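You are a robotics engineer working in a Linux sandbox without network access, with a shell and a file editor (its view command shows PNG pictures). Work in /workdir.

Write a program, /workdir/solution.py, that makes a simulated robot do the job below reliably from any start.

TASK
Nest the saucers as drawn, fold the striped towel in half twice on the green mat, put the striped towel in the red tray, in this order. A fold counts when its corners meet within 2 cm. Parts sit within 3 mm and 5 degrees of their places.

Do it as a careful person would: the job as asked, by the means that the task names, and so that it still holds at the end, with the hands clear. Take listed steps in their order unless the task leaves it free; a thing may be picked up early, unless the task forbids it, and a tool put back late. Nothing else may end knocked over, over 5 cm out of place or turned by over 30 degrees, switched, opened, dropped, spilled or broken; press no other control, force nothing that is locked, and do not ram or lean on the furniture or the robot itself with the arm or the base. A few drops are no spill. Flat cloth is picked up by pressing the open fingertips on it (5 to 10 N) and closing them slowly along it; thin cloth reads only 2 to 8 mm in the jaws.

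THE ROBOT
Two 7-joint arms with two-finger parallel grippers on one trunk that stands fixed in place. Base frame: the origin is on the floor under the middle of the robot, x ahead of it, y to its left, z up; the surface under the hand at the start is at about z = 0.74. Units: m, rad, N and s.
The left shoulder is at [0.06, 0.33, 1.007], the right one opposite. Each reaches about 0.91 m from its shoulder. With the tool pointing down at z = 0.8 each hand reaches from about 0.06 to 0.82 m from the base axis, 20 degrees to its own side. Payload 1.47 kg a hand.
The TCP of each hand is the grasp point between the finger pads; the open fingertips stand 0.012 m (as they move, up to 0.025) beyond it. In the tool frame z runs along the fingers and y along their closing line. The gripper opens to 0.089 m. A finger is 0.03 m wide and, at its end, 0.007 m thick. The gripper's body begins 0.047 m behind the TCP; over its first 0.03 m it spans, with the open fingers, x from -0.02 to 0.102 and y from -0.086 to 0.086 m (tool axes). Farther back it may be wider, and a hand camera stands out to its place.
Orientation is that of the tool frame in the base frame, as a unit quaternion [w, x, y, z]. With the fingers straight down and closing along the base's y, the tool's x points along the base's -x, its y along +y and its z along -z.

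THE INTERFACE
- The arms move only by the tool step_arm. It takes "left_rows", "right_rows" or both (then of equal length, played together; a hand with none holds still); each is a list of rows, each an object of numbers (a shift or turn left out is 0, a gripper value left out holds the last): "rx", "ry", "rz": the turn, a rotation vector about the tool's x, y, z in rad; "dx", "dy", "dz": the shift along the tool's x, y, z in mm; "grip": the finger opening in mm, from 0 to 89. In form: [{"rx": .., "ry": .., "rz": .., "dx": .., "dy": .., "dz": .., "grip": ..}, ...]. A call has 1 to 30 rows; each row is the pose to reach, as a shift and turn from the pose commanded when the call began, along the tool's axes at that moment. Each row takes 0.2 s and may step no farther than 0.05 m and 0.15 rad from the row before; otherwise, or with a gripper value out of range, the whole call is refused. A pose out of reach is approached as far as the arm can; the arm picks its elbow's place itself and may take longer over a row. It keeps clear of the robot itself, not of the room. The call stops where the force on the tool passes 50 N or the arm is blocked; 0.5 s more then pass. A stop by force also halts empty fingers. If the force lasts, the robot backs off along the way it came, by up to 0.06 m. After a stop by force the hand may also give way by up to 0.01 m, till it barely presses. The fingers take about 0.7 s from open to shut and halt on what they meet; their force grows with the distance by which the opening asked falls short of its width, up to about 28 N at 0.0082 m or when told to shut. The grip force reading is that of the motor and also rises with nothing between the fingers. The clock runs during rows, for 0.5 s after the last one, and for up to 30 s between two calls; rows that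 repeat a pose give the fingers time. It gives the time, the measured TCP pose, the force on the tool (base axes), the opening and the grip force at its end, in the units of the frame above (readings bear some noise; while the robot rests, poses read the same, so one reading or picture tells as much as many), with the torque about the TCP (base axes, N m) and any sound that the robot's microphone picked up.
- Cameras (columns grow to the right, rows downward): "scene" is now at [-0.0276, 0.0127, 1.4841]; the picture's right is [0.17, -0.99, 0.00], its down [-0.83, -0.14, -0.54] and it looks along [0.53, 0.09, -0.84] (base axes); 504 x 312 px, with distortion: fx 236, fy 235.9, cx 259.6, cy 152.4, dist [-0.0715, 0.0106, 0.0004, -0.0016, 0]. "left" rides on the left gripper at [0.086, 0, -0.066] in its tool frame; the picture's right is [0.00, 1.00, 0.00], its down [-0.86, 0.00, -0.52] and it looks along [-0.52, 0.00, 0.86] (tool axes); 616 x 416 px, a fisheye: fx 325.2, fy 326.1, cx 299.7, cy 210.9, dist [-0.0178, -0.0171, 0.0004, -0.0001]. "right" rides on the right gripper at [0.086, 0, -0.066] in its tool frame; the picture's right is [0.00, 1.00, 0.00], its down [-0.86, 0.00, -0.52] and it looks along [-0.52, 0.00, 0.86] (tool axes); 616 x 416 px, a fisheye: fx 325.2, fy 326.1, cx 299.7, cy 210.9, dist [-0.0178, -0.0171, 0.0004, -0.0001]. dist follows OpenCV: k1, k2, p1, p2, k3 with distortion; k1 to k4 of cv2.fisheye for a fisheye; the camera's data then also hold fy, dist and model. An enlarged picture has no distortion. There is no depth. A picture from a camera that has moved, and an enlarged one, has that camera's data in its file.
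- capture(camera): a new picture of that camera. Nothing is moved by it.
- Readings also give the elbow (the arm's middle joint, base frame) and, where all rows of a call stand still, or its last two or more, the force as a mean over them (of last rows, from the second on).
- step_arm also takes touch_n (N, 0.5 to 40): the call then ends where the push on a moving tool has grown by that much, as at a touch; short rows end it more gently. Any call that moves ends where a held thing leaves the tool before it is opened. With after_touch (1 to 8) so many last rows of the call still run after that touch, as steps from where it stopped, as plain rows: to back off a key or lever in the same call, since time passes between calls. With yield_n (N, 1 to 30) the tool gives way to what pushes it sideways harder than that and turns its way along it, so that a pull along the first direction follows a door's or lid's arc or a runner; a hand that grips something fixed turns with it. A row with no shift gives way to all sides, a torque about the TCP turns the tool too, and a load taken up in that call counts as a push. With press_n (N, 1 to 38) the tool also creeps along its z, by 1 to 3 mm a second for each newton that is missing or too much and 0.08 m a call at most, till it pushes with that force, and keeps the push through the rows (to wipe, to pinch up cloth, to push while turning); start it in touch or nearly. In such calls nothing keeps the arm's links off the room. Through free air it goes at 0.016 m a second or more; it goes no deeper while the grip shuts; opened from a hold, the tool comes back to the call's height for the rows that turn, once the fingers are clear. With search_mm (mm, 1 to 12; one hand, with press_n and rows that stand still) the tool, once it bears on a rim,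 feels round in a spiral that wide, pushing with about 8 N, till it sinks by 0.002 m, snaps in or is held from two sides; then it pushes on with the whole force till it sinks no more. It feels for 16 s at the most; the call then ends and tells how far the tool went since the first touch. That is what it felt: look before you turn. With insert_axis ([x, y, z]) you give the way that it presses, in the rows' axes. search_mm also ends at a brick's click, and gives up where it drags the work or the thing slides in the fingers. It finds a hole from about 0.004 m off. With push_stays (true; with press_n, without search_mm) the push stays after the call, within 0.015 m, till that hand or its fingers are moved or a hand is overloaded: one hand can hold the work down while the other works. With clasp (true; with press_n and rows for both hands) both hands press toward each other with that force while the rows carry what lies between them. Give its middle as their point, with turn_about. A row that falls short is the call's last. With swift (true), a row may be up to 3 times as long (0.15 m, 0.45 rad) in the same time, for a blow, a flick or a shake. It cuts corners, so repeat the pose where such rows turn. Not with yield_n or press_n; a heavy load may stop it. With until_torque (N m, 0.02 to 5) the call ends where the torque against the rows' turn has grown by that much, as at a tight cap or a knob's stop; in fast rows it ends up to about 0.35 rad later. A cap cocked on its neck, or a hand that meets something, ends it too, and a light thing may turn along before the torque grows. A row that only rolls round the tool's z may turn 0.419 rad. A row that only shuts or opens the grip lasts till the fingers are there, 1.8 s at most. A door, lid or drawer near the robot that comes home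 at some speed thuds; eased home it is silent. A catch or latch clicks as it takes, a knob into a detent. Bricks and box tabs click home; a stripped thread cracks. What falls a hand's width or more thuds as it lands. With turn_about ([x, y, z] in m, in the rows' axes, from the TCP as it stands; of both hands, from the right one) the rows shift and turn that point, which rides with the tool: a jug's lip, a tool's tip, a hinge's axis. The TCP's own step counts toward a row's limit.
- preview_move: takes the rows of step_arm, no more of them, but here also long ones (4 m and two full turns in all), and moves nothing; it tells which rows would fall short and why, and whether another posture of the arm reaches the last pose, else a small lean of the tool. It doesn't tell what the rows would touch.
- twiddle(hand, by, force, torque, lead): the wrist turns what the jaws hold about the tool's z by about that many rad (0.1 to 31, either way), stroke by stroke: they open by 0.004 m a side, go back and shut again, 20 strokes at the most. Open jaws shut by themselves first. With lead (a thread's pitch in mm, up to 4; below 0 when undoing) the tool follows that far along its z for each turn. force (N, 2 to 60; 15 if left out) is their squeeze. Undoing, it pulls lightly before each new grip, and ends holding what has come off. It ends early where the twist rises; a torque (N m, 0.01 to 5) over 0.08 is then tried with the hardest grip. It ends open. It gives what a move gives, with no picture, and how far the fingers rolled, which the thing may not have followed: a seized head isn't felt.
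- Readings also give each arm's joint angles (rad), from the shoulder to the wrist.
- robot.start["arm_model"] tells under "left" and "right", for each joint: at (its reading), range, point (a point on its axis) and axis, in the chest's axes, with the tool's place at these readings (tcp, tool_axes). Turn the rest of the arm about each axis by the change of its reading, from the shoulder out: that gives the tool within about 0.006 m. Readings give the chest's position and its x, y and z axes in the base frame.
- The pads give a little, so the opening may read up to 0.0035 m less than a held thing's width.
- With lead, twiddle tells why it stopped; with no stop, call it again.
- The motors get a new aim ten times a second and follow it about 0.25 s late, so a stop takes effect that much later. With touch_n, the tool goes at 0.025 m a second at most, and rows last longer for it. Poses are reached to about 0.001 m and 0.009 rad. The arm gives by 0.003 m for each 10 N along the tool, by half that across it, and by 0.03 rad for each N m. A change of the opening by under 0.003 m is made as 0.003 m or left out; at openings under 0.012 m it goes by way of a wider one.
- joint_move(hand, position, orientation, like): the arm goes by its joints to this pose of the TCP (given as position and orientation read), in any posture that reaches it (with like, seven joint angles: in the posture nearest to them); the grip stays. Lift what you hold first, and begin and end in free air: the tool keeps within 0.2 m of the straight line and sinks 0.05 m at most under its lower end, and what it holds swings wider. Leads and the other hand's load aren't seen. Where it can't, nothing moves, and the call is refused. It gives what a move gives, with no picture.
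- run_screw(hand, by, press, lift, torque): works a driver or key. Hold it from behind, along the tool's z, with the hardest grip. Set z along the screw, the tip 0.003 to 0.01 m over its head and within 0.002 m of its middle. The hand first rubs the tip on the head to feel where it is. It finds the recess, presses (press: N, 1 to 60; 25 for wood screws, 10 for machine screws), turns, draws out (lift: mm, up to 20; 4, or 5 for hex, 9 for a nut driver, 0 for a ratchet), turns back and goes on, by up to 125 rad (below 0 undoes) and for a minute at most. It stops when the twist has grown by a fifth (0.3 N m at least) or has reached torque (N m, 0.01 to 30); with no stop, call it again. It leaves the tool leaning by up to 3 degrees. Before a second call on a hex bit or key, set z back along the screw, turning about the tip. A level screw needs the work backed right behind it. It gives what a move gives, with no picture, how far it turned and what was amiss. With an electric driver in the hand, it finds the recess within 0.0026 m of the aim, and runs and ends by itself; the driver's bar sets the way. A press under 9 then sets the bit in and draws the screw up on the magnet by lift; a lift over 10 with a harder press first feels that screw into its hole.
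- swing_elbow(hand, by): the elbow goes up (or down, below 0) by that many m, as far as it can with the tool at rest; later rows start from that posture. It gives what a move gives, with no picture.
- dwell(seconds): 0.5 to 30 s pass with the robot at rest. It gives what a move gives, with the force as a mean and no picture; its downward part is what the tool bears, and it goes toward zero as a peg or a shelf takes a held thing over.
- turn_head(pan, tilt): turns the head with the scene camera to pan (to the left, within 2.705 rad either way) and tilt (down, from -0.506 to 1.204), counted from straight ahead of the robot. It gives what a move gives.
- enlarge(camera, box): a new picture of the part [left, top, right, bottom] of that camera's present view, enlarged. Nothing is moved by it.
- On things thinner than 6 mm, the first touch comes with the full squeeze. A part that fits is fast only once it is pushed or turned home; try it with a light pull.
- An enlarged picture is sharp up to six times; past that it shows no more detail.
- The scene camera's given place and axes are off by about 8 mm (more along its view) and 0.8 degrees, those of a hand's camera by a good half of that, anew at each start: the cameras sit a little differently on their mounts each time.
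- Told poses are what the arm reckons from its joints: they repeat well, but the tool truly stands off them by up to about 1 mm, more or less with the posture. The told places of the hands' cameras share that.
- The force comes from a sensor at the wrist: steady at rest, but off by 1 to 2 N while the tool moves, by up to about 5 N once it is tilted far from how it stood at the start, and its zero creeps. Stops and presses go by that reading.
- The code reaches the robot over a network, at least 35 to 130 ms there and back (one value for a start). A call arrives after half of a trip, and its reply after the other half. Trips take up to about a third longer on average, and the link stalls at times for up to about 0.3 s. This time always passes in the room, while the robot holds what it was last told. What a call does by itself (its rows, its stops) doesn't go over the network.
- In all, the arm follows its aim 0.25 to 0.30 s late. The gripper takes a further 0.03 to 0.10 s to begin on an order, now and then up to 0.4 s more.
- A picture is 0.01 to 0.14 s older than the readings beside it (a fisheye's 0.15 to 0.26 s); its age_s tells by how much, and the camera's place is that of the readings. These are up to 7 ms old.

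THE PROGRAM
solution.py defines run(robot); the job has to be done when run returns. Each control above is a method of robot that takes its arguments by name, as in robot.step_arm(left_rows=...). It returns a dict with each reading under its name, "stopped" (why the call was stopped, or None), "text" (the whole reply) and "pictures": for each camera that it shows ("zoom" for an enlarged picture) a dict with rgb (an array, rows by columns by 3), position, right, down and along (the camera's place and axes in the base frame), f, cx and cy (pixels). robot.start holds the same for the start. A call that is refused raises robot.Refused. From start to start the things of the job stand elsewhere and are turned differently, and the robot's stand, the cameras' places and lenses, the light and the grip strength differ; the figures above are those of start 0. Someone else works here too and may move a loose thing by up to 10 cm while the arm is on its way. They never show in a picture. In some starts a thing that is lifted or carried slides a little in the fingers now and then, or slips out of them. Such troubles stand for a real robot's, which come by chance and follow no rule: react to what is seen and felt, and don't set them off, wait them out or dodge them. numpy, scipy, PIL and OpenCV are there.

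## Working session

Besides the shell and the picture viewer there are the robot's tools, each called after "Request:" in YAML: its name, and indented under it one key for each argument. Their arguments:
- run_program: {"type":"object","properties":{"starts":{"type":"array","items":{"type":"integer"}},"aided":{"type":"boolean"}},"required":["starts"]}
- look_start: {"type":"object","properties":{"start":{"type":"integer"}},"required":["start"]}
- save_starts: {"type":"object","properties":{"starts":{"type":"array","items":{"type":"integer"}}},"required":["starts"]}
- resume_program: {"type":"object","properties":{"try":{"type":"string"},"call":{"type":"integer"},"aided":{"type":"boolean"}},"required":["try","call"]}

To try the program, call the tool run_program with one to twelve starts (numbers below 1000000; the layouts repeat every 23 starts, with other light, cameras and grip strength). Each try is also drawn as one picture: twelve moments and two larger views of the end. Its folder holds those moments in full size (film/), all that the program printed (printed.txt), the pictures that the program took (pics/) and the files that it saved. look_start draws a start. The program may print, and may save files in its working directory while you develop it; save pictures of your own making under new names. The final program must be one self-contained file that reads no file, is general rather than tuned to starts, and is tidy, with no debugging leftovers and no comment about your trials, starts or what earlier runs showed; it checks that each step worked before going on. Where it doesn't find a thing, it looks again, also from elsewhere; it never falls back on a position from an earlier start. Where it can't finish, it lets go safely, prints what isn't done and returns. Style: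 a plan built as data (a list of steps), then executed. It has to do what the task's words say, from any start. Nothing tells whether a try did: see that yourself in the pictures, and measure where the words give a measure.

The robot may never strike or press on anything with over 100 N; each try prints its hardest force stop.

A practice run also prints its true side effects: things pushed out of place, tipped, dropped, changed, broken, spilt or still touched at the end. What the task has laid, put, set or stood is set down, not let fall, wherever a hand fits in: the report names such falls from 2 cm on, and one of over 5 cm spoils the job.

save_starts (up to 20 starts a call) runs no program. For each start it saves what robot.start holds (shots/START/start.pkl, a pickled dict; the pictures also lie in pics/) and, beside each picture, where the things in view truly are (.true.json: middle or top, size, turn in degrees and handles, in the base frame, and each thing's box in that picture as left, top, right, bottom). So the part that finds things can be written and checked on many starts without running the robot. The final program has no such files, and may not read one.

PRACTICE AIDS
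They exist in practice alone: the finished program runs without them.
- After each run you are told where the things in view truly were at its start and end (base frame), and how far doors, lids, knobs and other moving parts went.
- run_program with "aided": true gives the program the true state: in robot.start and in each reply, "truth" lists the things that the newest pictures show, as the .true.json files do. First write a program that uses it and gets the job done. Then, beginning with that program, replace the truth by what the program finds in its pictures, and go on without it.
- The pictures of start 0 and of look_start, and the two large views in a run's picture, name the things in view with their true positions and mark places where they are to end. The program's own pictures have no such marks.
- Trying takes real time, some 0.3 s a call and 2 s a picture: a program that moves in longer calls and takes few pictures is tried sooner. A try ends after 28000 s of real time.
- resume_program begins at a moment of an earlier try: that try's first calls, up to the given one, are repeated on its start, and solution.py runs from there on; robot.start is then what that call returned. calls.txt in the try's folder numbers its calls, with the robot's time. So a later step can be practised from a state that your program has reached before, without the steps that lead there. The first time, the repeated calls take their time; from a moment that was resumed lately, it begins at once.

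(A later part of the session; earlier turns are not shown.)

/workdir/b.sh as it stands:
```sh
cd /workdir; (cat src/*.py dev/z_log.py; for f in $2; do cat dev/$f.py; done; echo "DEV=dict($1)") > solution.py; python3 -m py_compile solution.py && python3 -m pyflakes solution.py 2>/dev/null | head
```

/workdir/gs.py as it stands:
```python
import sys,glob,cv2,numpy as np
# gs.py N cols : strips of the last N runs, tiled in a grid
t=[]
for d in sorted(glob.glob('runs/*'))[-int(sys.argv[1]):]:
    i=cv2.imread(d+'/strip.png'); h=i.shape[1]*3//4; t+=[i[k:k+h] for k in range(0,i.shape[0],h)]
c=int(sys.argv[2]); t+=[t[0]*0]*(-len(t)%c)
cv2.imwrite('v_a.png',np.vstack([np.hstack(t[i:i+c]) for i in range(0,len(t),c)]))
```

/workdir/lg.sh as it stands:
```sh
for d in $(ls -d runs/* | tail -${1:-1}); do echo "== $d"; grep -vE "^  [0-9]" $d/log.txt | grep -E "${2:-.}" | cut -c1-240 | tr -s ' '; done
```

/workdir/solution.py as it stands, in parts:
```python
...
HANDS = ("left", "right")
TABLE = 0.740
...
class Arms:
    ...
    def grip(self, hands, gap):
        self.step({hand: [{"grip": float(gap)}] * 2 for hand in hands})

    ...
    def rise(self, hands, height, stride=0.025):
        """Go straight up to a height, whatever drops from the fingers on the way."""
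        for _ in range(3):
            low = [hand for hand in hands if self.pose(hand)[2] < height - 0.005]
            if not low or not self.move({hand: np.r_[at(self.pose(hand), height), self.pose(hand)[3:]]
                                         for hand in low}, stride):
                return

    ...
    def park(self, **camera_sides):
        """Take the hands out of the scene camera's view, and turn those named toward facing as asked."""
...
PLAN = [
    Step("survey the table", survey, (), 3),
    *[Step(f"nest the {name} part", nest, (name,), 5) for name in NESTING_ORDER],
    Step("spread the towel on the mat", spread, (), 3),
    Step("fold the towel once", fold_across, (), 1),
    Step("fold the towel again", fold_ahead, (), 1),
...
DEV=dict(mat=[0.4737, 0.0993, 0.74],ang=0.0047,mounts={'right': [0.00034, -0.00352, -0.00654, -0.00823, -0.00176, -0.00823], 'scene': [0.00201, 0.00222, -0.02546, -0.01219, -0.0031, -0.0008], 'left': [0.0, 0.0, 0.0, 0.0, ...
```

```bash
cd /workdir; cat src/f_towel.py src/g_job.py; sh b.sh "$(cat dev/m2.txt),v=1,a=2,b=3" "r0 w1 w2"
```

```text
# ---------------------------------------------------------------------------------------------- the towel in a picture

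CELL = 0.0015


class Towel(namedtuple("Towel", "far_left near_left near_right far_right area")):
    """The outline of the towel as it lies. Its stripes run from its right edge to its left."""

    @property
    def centre(self):
        return np.mean(self[:4], axis=0)

    @property
    def ahead(self):
        return level(self.far_left + self.far_right - self.near_left - self.near_right)

    @property
    def left(self):
        return level(self.far_left + self.near_left - self.far_right - self.near_right)

    def misfit(self, depth, width):
        """By how much the worst of its edges differs from those of a rectangle of this size."""
        edges = [apart(self[i], self[(i + 1) % 4]) for i in range(4)]
        return np.abs(np.array(edges) - [depth, width, depth, width]).max()


def is_stripe(rgb):
    over_red, over_blue = tints(rgb)
    return (over_blue < -0.25) & (over_red - over_blue > 0.38)


def closed(mask, size):
    disc = cv2.getStructuringElement(cv2.MORPH_ELLIPSE, (size, size))
    return cv2.morphologyEx(mask.astype(np.uint8), cv2.MORPH_CLOSE, disc) > 0


def towel_ground(mat):
    """The part of the table where the towel can lie."""
    return grid(at(mat.point(0.06, 0.16), TABLE + 0.003), 0.32, 0.39, CELL)


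def towel_patch(view, mat, points):
    """Which of the points the towel covers, and which its stripes."""
    rgb = cv2.GaussianBlur(view.colours(points), (5, 5), 0.8)
    stripes = tidy(is_stripe(rgb), 3) > 0
    striped = largest_patch(closed(stripes, 41))
    between = tidy(striped & ~stripes, 9) > 0
    if between.sum() < 200:
        return None, None
    colours = np.stack(tints(rgb), -1)
    inset = mat.inset(points)
    white = np.median(colours[between], axis=0)
    wood = np.median(colours[(inset < -0.01) & (inset > -0.04) & (mat.local(points)[..., 0] > 0.2)], axis=0)
    pale = np.linalg.norm(colours - white, axis=-1) < 0.55 * np.linalg.norm(wood - white)
    brightness = np.median(rgb[between][:, 0])
    near_stripes = cv2.distanceTransform((~striped).astype(np.uint8), cv2.DIST_L2, 3) * CELL < 0.075
    cloth = np.where(inset > 0.003, ~is_mat(rgb) & ~is_red(rgb), pale & (rgb[..., 0] > 0.3 * brightness))
    patch = largest_patch(tidy(closed((cloth | stripes) & near_stripes, 5), 5))
    return patch, stripes & patch


def stripe_direction(stripes):
    """The direction of the stripes, toward the left."""
    smooth = cv2.GaussianBlur(stripes.astype(np.float32), (0, 0), 2.5)
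    by_x, by_y = np.gradient(smooth)
    return leftward(along(0.5 * np.arctan2(2 * np.sum(by_x * by_y), np.sum(by_x ** 2 - by_y ** 2))))


def find_towel(view, mat):
    """The towel's outline; None if it is not seen."""
    points = towel_ground(mat)
    patch, stripes = towel_patch(view, mat, points)
    if patch is None:
        return None
    left = stripe_direction(stripes)
    covered = at(np.zeros(2), TABLE) + points[patch] * [1, 1, 0]
    corners = []
    for ahead_sign, left_sign in ((1, 1), (-1, 1), (-1, -1), (1, -1)):
        outward = level(left * left_sign - leftward(left) * ahead_sign)
        corners.append(covered[np.argsort(covered @ outward)[-6:]].mean(0) + outward * 0.003)
    return Towel(*corners, patch.sum() * CELL ** 2)


def stripes_have_moved(before, after, mat):
    """Whether stripes show where there were none. Arms in the view only hide stripes, so they do not count."""
    points = towel_ground(mat)
    old, new = (is_stripe(cv2.GaussianBlur(view.colours(points), (5, 5), 0.8)) for view in (before, after))
    strange = tidy(new & ~cv2.dilate(old.astype(np.uint8), np.ones((5, 5), np.uint8)).astype(bool), 3)
    return strange.sum() > 0.025 * old.sum()


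# ---------------------------------------------------------------------------------------------- the job's state

class Job:
    """The robot, and what is known about the table."""

    def __init__(self, robot):
        self.arms, self.eyes = Arms(robot), Eyes(robot)
        self.mat = None
        self.stack = None
        self.nested = []
        self.handled = set()
        self.towel_view = None

    def hand_view(self):
        self.arms.settle()
        return self.eyes.look("right")

    def table_view(self):
        return self.eyes.enlarge(self.mat.point(0.0, 0.04), 0.25, 0.30)


def survey(job):
    """Find the mat, and learn from its edges how the cameras sit on their mounts."""
    arms, eyes = job.arms, job.eyes
    arms.unwind()
    for aim in ((0.5, 0.0), (0.5, -0.3), (0.5, 0.3), (0.8, 0.0)):
        mat = rough_mat(eyes.aim_head(aim))
        if mat is not None:
            break
    else:
        raise Trouble("the green mat is not in sight")
    eyes.aim_head(mat.centre)
    views = [eyes.enlarge(mat.point(0.0, 0.04), 0.25, 0.30)]
    for yaw, ahead, height in ((-1.5 * PI, 0.0, 0.96), (-PI, -0.02, 0.96), (-0.3, 0.03, 0.90), (-PI / 2, 0.0, 0.96)):
        arms.move({"right": pose(at(mat.point(ahead, -0.14), height), yaw)}, grip=89)
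        views.append(job.hand_view())
    job.mat, mounts = calibrate(views, mat)
    eyes.mounts.update(mounts)
```

Request:
resume_program:
  try: "151_start2"
  call: 102
  aided: true

```text
start 2: the program ran to its end; ended at 284 s after 44 calls; force stops 0; side effects: none; picture: runs/152_start2/film.png
truly, at the start (base frame, m): blue mixing saucer middle [0.295, -0.347, 0.755], turned -71.0 degrees; green mixing saucer middle [0.503, -0.18, 0.755], turned 83.0 degrees; yellow mixing saucer middle [0.405, -0.156, 0.755], turned 110.0 degrees; orange mixing saucer middle [0.593, -0.335, 0.755], turned 157.0 degrees; red mixing saucer middle [0.43, -0.354, 0.755], turned -104.0 degrees; saucer lid middle [0.279, -0.161, 0.759], turned 6.0 degrees; striped towel middle [0.371, 0.467, 0.732], its own corners [[0.49, 0.613, 0.635], [0.198, 0.625, 0.682], [0.258, 0.246, 0.742], [0.553, 0.295, 0.744]], 86% lying open; green mat top [0.475, 0.1, 0.74], turned -90.0 degrees; linen tray top [0.675, 0.475, 0.744], turned -90.0 degrees; saucer board middle [0.475, -0.255, 0.743], turned -90.0 degrees; saucer stand middle [0.605, -0.207, 0.753], turned -90.0 degrees; red tray middle [0.675, 0.475, 0.752], turned -90.0 degrees
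truly, at the end (base frame, m): blue mixing saucer middle [0.295, -0.347, 0.755], turned -71.0 degrees; green mixing saucer middle [0.503, -0.18, 0.755], turned 83.0 degrees; yellow mixing saucer middle [0.405, -0.156, 0.755], turned 110.0 degrees; orange mixing saucer middle [0.593, -0.335, 0.755], turned 157.0 degrees; red mixing saucer middle [0.43, -0.354, 0.755], turned -104.0 degrees; saucer lid middle [0.279, -0.161, 0.759], turned 6.0 degrees; striped towel middle [0.407, 0.156, 0.749], its own corners [[0.573, 0.145, 0.741], [0.35, 0.06, 0.741], [0.285, 0.016, 0.744], [0.53, 0.122, 0.746]], 37% lying open; green mat top [0.475, 0.1, 0.74], turned -90.0 degrees; linen tray top [0.675, 0.475, 0.744], turned -90.0 degrees; saucer board middle [0.475, -0.255, 0.743], turned -90.0 degrees; red tray middle [0.675, 0.475, 0.752], turned -90.0 degrees; saucer stand middle [0.605, -0.207, 0.753], turned -90.0 degrees
```

```bash
cd /workdir; sh lg.sh 1 "^(P|END|CRASH|  +#)"; python3 gs.py 1 4
```

```text
== runs/152_start2
P before F [-18,31] N [-10,7] Bn-Bf [-8,27] max 38
P up 9.6 F [16,31] N [34,12] Bn-Bf [40,29] max 92
P swing F [33,24] N [2,-2] Bn-Bf [43,139] max 159
P lean F [9,52] N [2,-2] Bn-Bf [19,159] max 172
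P side F [9,49] N [10,2] Bn-Bf [-7,173] max 185
P tilt F [16,51] N [14,-1] Bn-Bf [2,172] max 183
P squared 9.6 F [-23,43] N [-44,65]
```

View /workdir/v_a.png

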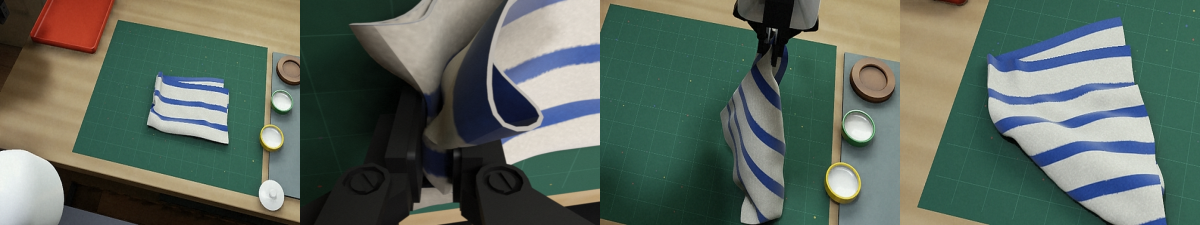

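```bash
cd /workdir; grep -E "^(P|W)" runs/151*/log.txt | cut -c1-200; cat >> dev/w1.py <<'E'
if __name__: pass
E
python3 - <<'E'
s=open('/workdir/dev/w1.py').read().replace("if __name__: pass\n","")
open('/workdir/dev/w1.py','w').write(s)
open('/workdir/dev/w3.py','w').write('''
PLAN[-4:]=PLAN[-4:][:DEV.get('b',4)]
def let_go(job):
    a=job.arms
    try:
        a.grip(HANDS,25); a.rise(HANDS,TABLE+0.15); a.park()
    except Exception: pass
''')
E
sh b.sh "only='towel',b=3" "w1 w3"; tail -3 solution.py
```

```text
W 4 at [1,17] rot 1 edges [304,212,301,209] F[-3,1] N[-5,-4]
P fold2 8.4 5.9 > 3.7 3.7 F [-18,31] N [-10,7] Bn-Bf [-8,27] max 38
W 25 at [-15,-8] rot 2 edges [152,220,174,190] FR[-31,-18,7] NR[-34,-18,0] NL[-27,-8,2] max 38
P squared 9.9 F [-20,36] N [-10,10] Bn-Bf [-9,27] max 42
W 45 at [-35,118] rot -1 edges [152,220,185,190] FR[-36,-20,7] NR[-37,-19,0] NL[-27,-9,2] max 42
P tray 5.9 F [-20,38] N [-14,13] Bn-Bf [-9,28] max 47
        a.grip(HANDS,25); a.rise(HANDS,TABLE+0.15); a.park()
    except Exception: pass
DEV=dict(only='towel',b=3)
```

```bash
cd /workdir; cat > dev/w3.py <<'E'
_dp=dev_plan
def dev_plan():
    _dp(); PLAN[-4:]=PLAN[-4:][:DEV.get('b',4)]
def let_go(job):
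    a=job.arms
    try:
        a.grip(HANDS,25); a.rise(HANDS,TABLE+0.15); a.park()
    except Exception: pass
E
sh b.sh "only='towel',b=3" "w1 w3"; tail -1 solution.py
```

```text
DEV=dict(only='towel',b=3)
```

Request:
run_program:
  starts: [0,1,8,9,17,19]
  aided: true

```text
start 0: the program ran to its end; ended at 210 s after 94 calls; force stops 0; side effects: none; picture: runs/153_start0/film.png
truly, at the start (base frame, m): blue mixing saucer middle [0.33, -0.353, 0.755], turned -90.0 degrees; green mixing saucer middle [0.511, -0.228, 0.755], turned 159.0 degrees; yellow mixing saucer middle [0.411, -0.187, 0.752], turned 33.0 degrees; orange mixing saucer middle [0.51, -0.415, 0.753], turned 113.0 degrees; red mixing saucer middle [0.425, -0.304, 0.755], turned 93.0 degrees; saucer lid middle [0.313, -0.211, 0.76], turned 103.0 degrees; striped towel middle [0.398, 0.346, 0.742], its own corners [[0.582, 0.52, 0.745], [0.302, 0.575, 0.715], [0.216, 0.176, 0.722], [0.503, 0.114, 0.744]], 100% lying open; green mat top [0.475, 0.05, 0.74], turned -90.0 degrees; linen tray top [0.675, 0.425, 0.744], turned -90.0 degrees; red tray middle [0.675, 0.425, 0.752], turned -90.0 degrees; saucer board middle [0.475, -0.305, 0.743], turned -90.0 degrees; saucer stand middle [0.605, -0.257, 0.753], turned -90.0 degrees
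truly, at the end (base frame, m): blue mixing saucer middle [0.33, -0.353, 0.755], turned -90.0 degrees; green mixing saucer middle [0.511, -0.228, 0.755], turned 159.0 degrees; yellow mixing saucer middle [0.408, -0.2, 0.754], turned 32.0 degrees; orange mixing saucer middle [0.51, -0.415, 0.753], turned 113.0 degrees; red mixing saucer middle [0.425, -0.304, 0.755], turned 93.0 degrees; saucer lid middle [0.313, -0.211, 0.76], turned 103.0 degrees; striped towel middle [0.427, 0.147, 0.745], its own corners [[0.517, 0.055, 0.741], [0.502, 0.057, 0.742], [0.491, 0.044, 0.741], [0.506, 0.046, 0.749]], 27% lying open; green mat top [0.475, 0.05, 0.74], turned -90.0 degrees; linen tray top [0.675, 0.425, 0.744], turned -90.0 degrees; saucer board middle [0.475, -0.305, 0.743], turned -90.0 degrees; red tray middle [0.675, 0.425, 0.752], turned -90.0 degrees; saucer stand middle [0.605, -0.257, 0.753], turned -90.0 degrees

start 1: the program ran to its end; ended at 227 s after 118 calls; force stops 0; side effects: none; picture: runs/153_start1/film.png
truly, at the start (base frame, m): blue mixing saucer middle [0.231, -0.316, 0.753], turned -13.0 degrees; green mixing saucer middle [0.455, -0.285, 0.755], turned 105.0 degrees; yellow mixing saucer middle [0.34, -0.238, 0.755], turned 95.0 degrees; orange mixing saucer middle [0.46, -0.416, 0.753], turned -90.0 degrees; red mixing saucer middle [0.369, -0.353, 0.755], turned -90.0 degrees; saucer lid middle [0.236, -0.207, 0.76], turned 65.0 degrees; striped towel middle [0.358, 0.366, 0.742], its own corners [[0.52, 0.555, 0.735], [0.222, 0.567, 0.712], [0.204, 0.164, 0.742], [0.504, 0.158, 0.744]], 98% lying open; green mat top [0.425, 0.05, 0.74], turned -90.0 degrees; linen tray top [0.625, 0.425, 0.744], turned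 -90.0 degrees; saucer stand middle [0.555, -0.257, 0.753], turned -90.0 degrees; saucer board middle [0.425, -0.305, 0.743], turned -90.0 degrees; red tray middle [0.625, 0.425, 0.752], turned -90.0 degrees
truly, at the end (base frame, m): blue mixing saucer middle [0.231, -0.316, 0.753], turned -13.0 degrees; green mixing saucer middle [0.455, -0.285, 0.755], turned 105.0 degrees; yellow mixing saucer middle [0.34, -0.238, 0.755], turned 95.0 degrees; orange mixing saucer middle [0.46, -0.416, 0.753], turned -90.0 degrees; red mixing saucer middle [0.369, -0.353, 0.755], turned -90.0 degrees; saucer lid middle [0.236, -0.207, 0.76], turned 65.0 degrees; striped towel middle [0.382, 0.131, 0.747], its own corners [[0.482, 0.057, 0.741], [0.473, 0.047, 0.741], [0.447, 0.016, 0.741], [0.456, 0.045, 0.749]], 28% lying open; green mat top [0.425, 0.05, 0.74], turned -90.0 degrees; linen tray top [0.625, 0.425, 0.744], turned -90.0 degrees; saucer board middle [0.425, -0.305, 0.743], turned -90.0 degrees; red tray middle [0.625, 0.425, 0.752], turned -90.0 degrees; saucer stand middle [0.555, -0.257, 0.753], turned -90.0 degrees

start 8: the program ran to its end; ended at 198 s after 97 calls; force stops 0; side effects: none; picture: runs/153_start8/film.png
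truly, at the start (base frame, m): blue mixing saucer middle [0.332, -0.445, 0.753], turned -29.0 degrees; green mixing saucer middle [0.563, -0.28, 0.755], turned -175.0 degrees; yellow mixing saucer middle [0.48, -0.24, 0.753], turned 180.0 degrees; orange mixing saucer middle [0.581, -0.447, 0.755], turned -161.0 degrees; red mixing saucer middle [0.473, -0.377, 0.755], turned -176.0 degrees; saucer lid middle [0.331, -0.29, 0.759], turned -99.0 degrees; striped towel middle [0.434, 0.366, 0.733], its own corners [[0.618, 0.511, 0.692], [0.325, 0.506, 0.637], [0.269, 0.19, 0.717], [0.556, 0.15, 0.744]], 85% lying open; green mat top [0.525, 0.0, 0.74], turned -90.0 degrees; linen tray top [0.725, 0.375, 0.744], turned -90.0 degrees; saucer board middle [0.525, -0.355, 0.743], turned -90.0 degrees; saucer stand middle [0.655, -0.307, 0.753], turned -90.0 degrees; red tray middle [0.725, 0.375, 0.752], turned -90.0 degrees
truly, at the end (base frame, m): blue mixing saucer middle [0.332, -0.445, 0.753], turned -29.0 degrees; green mixing saucer middle [0.563, -0.28, 0.755], turned -175.0 degrees; yellow mixing saucer middle [0.48, -0.24, 0.753], turned 180.0 degrees; orange mixing saucer middle [0.581, -0.447, 0.755], turned -161.0 degrees; red mixing saucer middle [0.473, -0.377, 0.755], turned -176.0 degrees; saucer lid middle [0.331, -0.29, 0.759], turned -99.0 degrees; striped towel middle [0.478, 0.096, 0.745], its own corners [[0.573, 0.006, 0.741], [0.558, 0.008, 0.741], [0.543, -0.006, 0.741], [0.544, -0.009, 0.747]], 28% lying open; green mat top [0.525, 0.0, 0.74], turned -90.0 degrees; linen tray top [0.725, 0.375, 0.744], turned -90.0 degrees; saucer board middle [0.525, -0.355, 0.743], turned -90.0 degrees; saucer stand middle [0.655, -0.307, 0.753], turned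 -90.0 degrees; red tray middle [0.725, 0.375, 0.752], turned -90.0 degrees

start 9: the program ran to its end; ended at 198 s after 95 calls; force stops 0; side effects: none; picture: runs/153_start9/film.png
truly, at the start (base frame, m): blue mixing saucer middle [0.3, -0.492, 0.755], turned 109.0 degrees; green mixing saucer middle [0.508, -0.407, 0.755], turned -90.0 degrees; yellow mixing saucer middle [0.422, -0.375, 0.755], turned -93.0 degrees; orange mixing saucer middle [0.5, -0.564, 0.753], turned -112.0 degrees; red mixing saucer middle [0.419, -0.503, 0.755], turned -90.0 degrees; saucer lid middle [0.329, -0.388, 0.76], turned 105.0 degrees; striped towel middle [0.38, 0.195, 0.739], its own corners [[0.461, 0.433, 0.708], [0.231, 0.356, 0.677], [0.301, -0.047, 0.742], [0.586, 0.045, 0.744]], 99% lying open; green mat top [0.475, -0.1, 0.74], turned -90.0 degrees; linen tray top [0.675, 0.275, 0.744], turned -90.0 degrees; saucer board middle [0.475, -0.455, 0.743], turned -90.0 degrees; saucer stand middle [0.605, -0.407, 0.753], turned -90.0 degrees
truly, at the end (base frame, m): blue mixing saucer middle [0.3, -0.492, 0.755], turned 109.0 degrees; green mixing saucer middle [0.508, -0.407, 0.755], turned -90.0 degrees; yellow mixing saucer middle [0.422, -0.375, 0.755], turned -93.0 degrees; orange mixing saucer middle [0.5, -0.564, 0.753], turned -112.0 degrees; red mixing saucer middle [0.419, -0.503, 0.755], turned -90.0 degrees; saucer lid middle [0.329, -0.388, 0.76], turned 105.0 degrees; striped towel middle [0.426, 0.068, 0.746], its own corners [[0.52, -0.018, 0.741], [0.505, -0.023, 0.741], [0.479, -0.051, 0.741], [0.492, -0.029, 0.75]], 29% lying open; green mat top [0.475, -0.1, 0.74], turned -90.0 degrees; linen tray top [0.675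, 0.275, 0.744], turned -90.0 degrees; saucer board middle [0.475, -0.455, 0.743], turned -90.0 degrees; saucer stand middle [0.605, -0.407, 0.753], turned -90.0 degrees; red tray middle [0.675, 0.275, 0.752], turned -90.0 degrees

start 17: the program ran to its end; ended at 241 s after 119 calls; force stops 0; side effects: none; picture: runs/153_start17/film.png
truly, at the start (base frame, m): blue mixing saucer middle [0.28, -0.403, 0.755], turned -90.0 degrees; green mixing saucer middle [0.458, -0.307, 0.755], turned -90.0 degrees; yellow mixing saucer middle [0.366, -0.242, 0.753], turned -146.0 degrees; orange mixing saucer middle [0.463, -0.42, 0.755], turned 5.0 degrees; red mixing saucer middle [0.376, -0.452, 0.755], turned 60.0 degrees; saucer lid middle [0.362, -0.362, 0.76], turned 24.0 degrees; striped towel middle [0.354, 0.364, 0.735], its own corners [[0.532, 0.511, 0.691], [0.234, 0.506, 0.646], [0.187, 0.18, 0.742], [0.485, 0.152, 0.744]], 84% lying open; green mat top [0.425, 0.0, 0.74], turned -90.0 degrees; linen tray top [0.625, 0.375, 0.744], turned -90.0 degrees; saucer stand middle [0.555, -0.307, 0.753], turned -90.0 degrees; saucer board middle [0.425, -0.355, 0.743], turned -90.0 degrees
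truly, at the end (base frame, m): blue mixing saucer middle [0.28, -0.403, 0.755], turned -90.0 degrees; green mixing saucer middle [0.458, -0.307, 0.755], turned -90.0 degrees; yellow mixing saucer middle [0.366, -0.242, 0.753], turned -146.0 degrees; orange mixing saucer middle [0.463, -0.42, 0.755], turned 5.0 degrees; red mixing saucer middle [0.376, -0.452, 0.755], turned 60.0 degrees; saucer lid middle [0.362, -0.362, 0.76], turned 24.0 degrees; striped towel middle [0.38, 0.093, 0.745], its own corners [[0.469, 0.007, 0.742], [0.47, 0.008, 0.741], [0.452, -0.007, 0.741], [0.449, -0.006, 0.749]], 27% lying open; green mat top [0.425, 0.0, 0.74], turned -90.0 degrees; linen tray top [0.625, 0.375, 0.744], turned -90.0 degrees; saucer board middle [0.425, -0.355, 0.743], turned -90.0 degrees; saucer stand middle [0.555, -0.307, 0.753], turned -90.0 degrees; red tray middle [0.625, 0.375, 0.752], turned -90.0 degrees

start 19: the program ran to its end; ended at 197 s after 94 calls; force stops 0; side effects: none; picture: runs/153_start19/film.png
truly, at the start (base frame, m): blue mixing saucer middle [0.374, -0.386, 0.755], turned 79.0 degrees; green mixing saucer middle [0.556, -0.295, 0.755], turned -105.0 degrees; yellow mixing saucer middle [0.512, -0.201, 0.754], turned -13.0 degrees; orange mixing saucer middle [0.619, -0.397, 0.755], turned -54.0 degrees; red mixing saucer middle [0.456, -0.345, 0.755], turned 13.0 degrees; saucer lid middle [0.347, -0.277, 0.76], turned -47.0 degrees; striped towel middle [0.417, 0.388, 0.736], its own corners [[0.524, 0.569, 0.665], [0.274, 0.57, 0.681], [0.313, 0.158, 0.742], [0.606, 0.22, 0.744]], 92% lying open; green mat top [0.525, 0.05, 0.74], turned -90.0 degrees; linen tray top [0.725, 0.425, 0.744],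 turned -90.0 degrees; saucer board middle [0.525, -0.305, 0.743], turned -90.0 degrees
truly, at the end (base frame, m): blue mixing saucer middle [0.374, -0.386, 0.755], turned 79.0 degrees; green mixing saucer middle [0.556, -0.295, 0.755], turned -105.0 degrees; yellow mixing saucer middle [0.512, -0.201, 0.754], turned -12.0 degrees; orange mixing saucer middle [0.619, -0.397, 0.755], turned -54.0 degrees; red mixing saucer middle [0.456, -0.345, 0.755], turned 13.0 degrees; saucer lid middle [0.347, -0.277, 0.76], turned -47.0 degrees; striped towel middle [0.479, 0.135, 0.745], its own corners [[0.583, 0.05, 0.741], [0.555, 0.051, 0.741], [0.522, 0.015, 0.741], [0.552, 0.035, 0.747]], 31% lying open; green mat top [0.525, 0.05, 0.74], turned -90.0 degrees; linen tray top [0.725, 0.425, 0.744], turned -90.0 degrees; saucer board middle [0.525, -0.305, 0.743], turned -90.0 degrees; red tray middle [0.725, 0.425, 0.752], turned -90.0 degrees; saucer stand middle [0.655, -0.257, 0.753], turned -90.0 degrees
```

```bash
cd /workdir; sh lg.sh 6 "^(P|END|CRASH|  +#|fold|sq|spread)" | cut -c1-120
```

```text
== runs/153_start0
P fold1 2.4 2.4 F [-5,1] N [-6,3]
P fold2 7.7 4.8 > 4.1 3.6 F [-13,12] N [-14,10] Bn-Bf [-2,15] max 30
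P squared 4.4 F [-9,11] N [-13,11] Bn-Bf [2,15] max 28
END max 28 FR[9,-11,8] NR[11,-26,0] NL[-2,-15,1] outline [-317,-179,6][-314,-397,16][-157,-371,1][-188,-172,1]
== runs/153_start1
P fold1 2.4 2.4 F [1,2] N [-2,6]
P fold2 4.5 12.3 > 4.5 12.0 F [-9,8] N [-11,11] Bn-Bf [-4,8] max 24
P squared 5.7 F [-12,26] N [-31,26] Bn-Bf [-10,9] max 54
END max 54 FR[12,-26,8] NR[41,-35,0] NL[10,-9,0] outline [-320,-205,24][-299,-412,27][-142,-368,1][-184,-187,10]
== runs/153_start17
P fold1 2.3 2.3 F [-4,2] N [-3,4]
P fold2 7.4 5.9 > 3.5 3.5 F [-27,35] N [-10,6] Bn-Bf [-32,23] max 51
P squared 4.3 F [-13,20] N [-15,18] Bn-Bf [1,-1] max 26
END max 26 FR[13,-20,7] NR[14,-17,-1] NL[-1,1,-1] outline [-328,-185,6][-320,-397,3][-162,-366,2][-186,-171,1]
== runs/153_start19
P fold1 2.4 2.4 F [-3,0] N [-7,4]
P fold2 4.0 4.0 > 3.6 3.6 F [-23,28] N [-14,11] Bn-Bf [-1,26] max 40
P squared 3.2 F [-15,31] N [-36,33] Bn-Bf [1,28] max 70
END max 70 FR[15,-31,6] NR[35,-61,0] NL[-1,-28,0] outline [-311,-187,1][-326,-401,15][-138,-374,1][-170,-199,9]
== runs/153_start8
P fold1 2.3 2.3 F [-2,3] N [-3,7]
P fold2 4.0 4.8 > 3.6 3.6 F [-10,14] N [-11,9] Bn-Bf [-4,16] max 29
P squared 4.8 F [-15,29] N [-14,15] Bn-Bf [2,15] max 33
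END max 33 FR[15,-29,6] NR[12,-30,0] NL[-2,-15,0] outline [-322,-190,11][-325,-395,8][-150,-371,1][-183,-179,1]
== runs/153_start9
P fold1 2.4 2.4 F [0,-1] N [-4,1]
P fold2 5.3 12.5 > 5.3 12.5 F [-10,15] N [-11,7] Bn-Bf [-4,15] max 27
P squared 3.1 F [-11,28] N [-28,26] Bn-Bf [-5,15] max 53
END max 53 FR[11,-28,9] NR[33,-41,0] NL[5,-15,0] outline [-304,-103,7][-326,-316,11][-154,-291,1][-181,-102,9]
```

```bash
cd /workdir; wc -c dev/{s,u,p,q,x}*.py dev/e4[0-8].py dev/e3[0-9].py | tr -s ' \n' ' '; echo; cat dev/s1.py dev/u2.py; head -c 900 dev/s2.py; echo; head -c 900 dev/s3.py
```

```text
 2738 dev/s1.py 1759 dev/s2.py 1603 dev/s3.py 385 dev/sh1.py 1002 dev/u1.py 2219 dev/u2.py 2397 dev/u3.py 1268 dev/p1.py 3207 dev/p2.py 999 dev/p3.py 1731 dev/p4.py 1638 dev/p5.py 865 dev/p6.py 1048 dev/p7.py 5170 dev/q.py 5091 dev/q2.py 5530 dev/q3.py 7729 dev/x0.py 12108 dev/x1.py 3676 dev/e40.py 3099 dev/e41.py 4261 dev/e42.py 2264 dev/e43.py 2256 dev/e44.py 1314 dev/e45.py 2255 dev/e46.py 3003 dev/e47.py 5662 dev/e48.py 3884 dev/e30.py 1025 dev/e31.py 1381 dev/e32.py 4078 dev/e33.py 4245 dev/e34.py 1466 dev/e35.py 1780 dev/e36.py 1784 dev/e37.py 5003 dev/e38.py 4674 dev/e39.py 115597 total 
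import json
EX=np.array([1.,0,0]); EY=np.array([0,1.,0])
ORDER=['blue mixing saucer','green mixing saucer','yellow mixing saucer','orange mixing saucer','red mixing saucer','saucer lid']
def cen(x,n): t=x.T[n]; return np.array(t['centre'])
def main(robot):
    x=X(robot); h='right'
    x.upd(robot.turn_head(pan=0.0,tilt=0.95)); park(x,None,-PI/2); x.cap('scene'); m=mat(x)
    x.zoom('scene',[100,50,400,236])
    L=x.T.get('saucer leaflet')
    x.upd(robot.turn_head(pan=0.3,tilt=0.7)); x.zoom('scene',[170,30,350,150]); x.upd(robot.turn_head(pan=0.0,tilt=0.95))
    for dx,dy,z,yw in ((0.0,-0.12,0.98,-PI/2),(0.02,-0.12,0.98,-PI),(-0.02,-0.12,0.98,0),(0.05,-0.2,0.88,0)):
        x.go({h:([m[0]+dx,m[1]+dy,z],yw)}); x.call('w',right_rows=[{}]); x.cap(h)
    S=cen(x,'saucer stand'); top=0.757
    def sp(z,yw): return reach(h,at(S,z)-UP*tip(58),yw,(0,0),58)
    for n in ORDER:
        p=cen(x,n); others=[cen(x,k) for k in ORDER+['saucer stand'] if k!=n]
        def clear(yw):
            a=np.array([-np.sin(yw),np.cos(yw),0]); return min(0.06,min(np.linalg.norm((p+a*k*0.042-q)[:2]) for q in others for k in (1,-1)))-0.002*abs(yw+0.3)
        yw=max(np.arange(-1.6,0.61,0.1),key=clear)
        x.go({h:(at(x.pos(h),max(0.9,x.pos(h)[2])),)}); x.go({h:(at(p,0.9),yw)},grip=76); x.go({h:(at(p,0.825),yw)}); x.call('w',right_rows=[{}]); x.cap(h); q=cen(x,n)
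        print('NOTE',n,'moved',np.round((q-p)*1000),'tilt',x.T[n]['tilt'],'yaw',round(yw,2))
        if np.linalg.norm(q-p)>0.002: p=q; yw=max(np.arange(-1.6,0.61,0.1),key=clear); x.go({h:(at(p,0.825),yw)}); x.cap(h); p=cen(x,n)
        z0=p[2]-x.T[n]['size'][2]/2; zg=z0+0.005+tip(58)
        x.go({h:(at(p,zg),yw)},step=0.02); x.cap(h); print('NOTE   at grasp',np.round((cen(x,n)-p)*1000))
        x.call('shut',right_rows=[{'grip':45}]*2); x.go({h:(at(p,zg+0.03),yw)},step=0.015); x.cap(h); print('NOTE   held',np.round((cen(x,n)-x.pos(h))*1000,1),x.T[n]['tilt'],x.st['right_opening'],x.st['right_finger_force'])
        zt=top+zg-z0; S=cen(x,'saucer stand')
        x.go({h:(at(p,max(zt+0.02,zg+0.03)),yw)},step=0.02); x.go({h:(at(S,zt+0.02),0)},step=0.03); x.cap(h); d=cen(x,n)-x.pos(h); print('NOTE   over',np.round(d*1000,1),x.T[n]['tilt'],x.st['right_opening'],np.round((cen(x,'saucer stand')-S)*1000))
        S=cen(x,'saucer stand'); x.go({h:(at(S-d,zt+0.006),0)}); x.go({h:(at(S-d,zt-0.008),0)},step=0.002,touch_n=3,tag='down')
        print('NOTE   touch',round((x.pos(h)[2]-zt)*1000,1),x.st['right_ft_force'])
        x.call('open',right_rows=[{'grip':76}]*2); x.go({h:(x.pos(h)+UP*0.06,)},step=0.02); x.cap(h); t=x.T[n]
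        print('NOTE   set',np.round((cen(x,n)-S)*1000,1),t['tilt'],t['foot_top_z']); top=t['foot_top_z'][1]-0.003
    park(x); x.cap('scene')
def four(job,tag,ref):
    job.eyes.robot.capture(camera='scene'); t=T['striped towel']; c=np.array(t['own_corners'])
    print('P',tag,'Bf',mm(c[0]-ref),'Tf',mm(c[3]-ref),'Tn',mm(c[2]-ref),'Bn',mm(c[1]-ref),'max %.0f'%(1000*np.linalg.norm(c[:,None]-c[None],axis=2).max()),'top %.0f'%((t['top_z']-TABLE)*1000)); return c
def main(job):
    a=job.arms; t=see_towel(job,left=Y,right=-Y); blind(job); s=D('s',-1)
    go=t.ahead*s; left=leftward(t.ahead); g=D('g',45); e=D('e',0.0075); F=D('F',8); d=e+g/1000
    src={"left":t.near_left,"right":t.near_right} if s>0 else {"left":t.far_left,"right":t.far_right}
    dst={"left":t.far_left,"right":t.far_right} if s>0 else {"left":t.near_left,"right":t.near_right}
    ins={"left":-left*D('pi',0.025),"right":left*D('po',0.02)}; ref=at(dst['right'],TABLE); four(job,'start',ref)
    yaw={k:facing(k,left*SIDE[k]) for k in HANDS}; sh=D('share',1.0)
    def jaws(k,gap,h=0.002): return pose(at(src[k]+ins[k]+go*(e+g/2000+(sh-0.5)*(g-gap)/1000),TABLE+h),yaw[k],gap=g)
    press_on_towel(job,{k:jaws(k,g) for k in HANDS},g,F)
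    first={k:a.pose(k) for k in HANDS}
    a.step({k:[dict(row(first[k],shifted(first[k],go*(sh-0.5)*(g-max(x,4))/1000)),grip=x) for x in closing_gaps(g)] for k in HANDS},press_n=F)
    four(job,'pinched '+st(a),at(src['right'],TABLE))
    lift_cloth(a,HANDS); four(job,'lifted '+st(a),a.pose('right')[:3])
    held=e+g/1000
    def arc(f,h,lean): return {k:pose(at((src[k]+dst[k])/2+ins[k]+go*f,TABLE+h),yaw[k],-go*lean) for k in HANDS}
    R=0.15-held; ln=D('lean',0.3); end=R-D('short',0.008)
    carry_stages(a,[arc(-R*0.7,R*0.68,0),arc(-R*0.3,R*0.92,0),arc(R*0.2,R*0.92,ln/2),arc(end*0.7,R*0.6,ln),arc(end,D('ze',0.016),ln)],0.012)
    four(job,'laid '+st(a),ref); zoom(job)
    first={k:a.pose(k) for k in HANDS}; o=D('open',60)
    a.step({k:[dict(row(first[k],shifted(first[k],go*(x-4)/2000)),grip=float(x)) for x in np.linspace(4,o,5)[1:]] for k in HANDS}); four(job,'opened',ref); zoom(job)
    for i in range(3):
        a.move({k:shifted(a.pose(k),go*D('fw',0.03)+Z*D('rz',0.0)) for k in HANDS},0.01); four(job,'sweep',ref); zoom(job)
    a.rise(HANDS,TABLE+0.12); four(job,'end',ref)
    a.park(); shot(job,ref-go*0.06+left*0.09,0.11,0.14)
def quad(job,tag,fw):
    job.eyes.robot.capture(camera='scene'); t=T['striped towel']; c=np.array(t['own_corners']); o=np.argsort(c[:,2]) if 'ord' not in LAST else LAST['ord']; LAST['ord']=o
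    R=np.array([fw,leftward(fw),Z]); print('P',tag,' '.join(mm(R@(c[i]-c[o[0]])) for i in o[1:]),'max %.0f'%(1000*np.linalg.norm(c[:,None]-c[None],axis=2).max()))
def main(job):
    arms=job.arms; towel=see_towel(job,left=X); tray=see_tray(job); blind(job)
    side=level(towel.far_left-towel.near_left); forward=leftward(side); spine=(towel.far_left+towel.near_left)/2+side*D('off',0.0); d=D('d',0.024)
    quad(job,'start',forward)
    bite(job,{"left":(spine-forward*d,facing("left",side))},-forward,d*1000+16,9,D('cant',0.005),D('ml',0.18)); zoom(job,'left')
    lift_cloth(arms,["left"]); quad(job,'lifted '+st(arms,['left']),forward); zoom(job,'left')
    head=at(arms.pose("left"),TABLE)
    way=[tray
def quad(job,tag,fw):
    job.eyes.robot.capture(camera='scene'); t=T['striped towel']; c=np.array(t['own_corners'])
    R=np.array([fw,leftward(fw),Z]); print('P',tag,'T-B far',mm(R@(c[3]-c[0])),'near',mm(R@(c[2]-c[1])),'Bn-Bf',mm(R@(c[1]-c[0])),'max %.0f'%(1000*np.linalg.norm(c[:,None]-c[None],axis=2).max()),'z',mm(c[:,2]-TABLE))
def main(job):
    arms=job.arms; towel=see_towel(job,left=X); blind(job)
    side=level(towel.far_left-towel.near_left); forward=leftward(side); spine=(towel.far_left+towel.near_left)/2+side*D('off',0.0); d=D('d',0.042)
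    quad(job,'start',forward)
    bite(job,{"left":(spine-forward*d,facing("left",side))},-forward,d*1000+16,9,D('cant',0.007),D('ml',0.18))
    lift_cloth(arms,["left"]); quad(job,'lifted '+st(arms,['left']),forward)
    head=at(arms.pose("left"),TABLE); L=0.205-d; yaw=facing('left',side)
    def P(f,h,ln=0.0): return pose(head+forward*f+Z*h,
```

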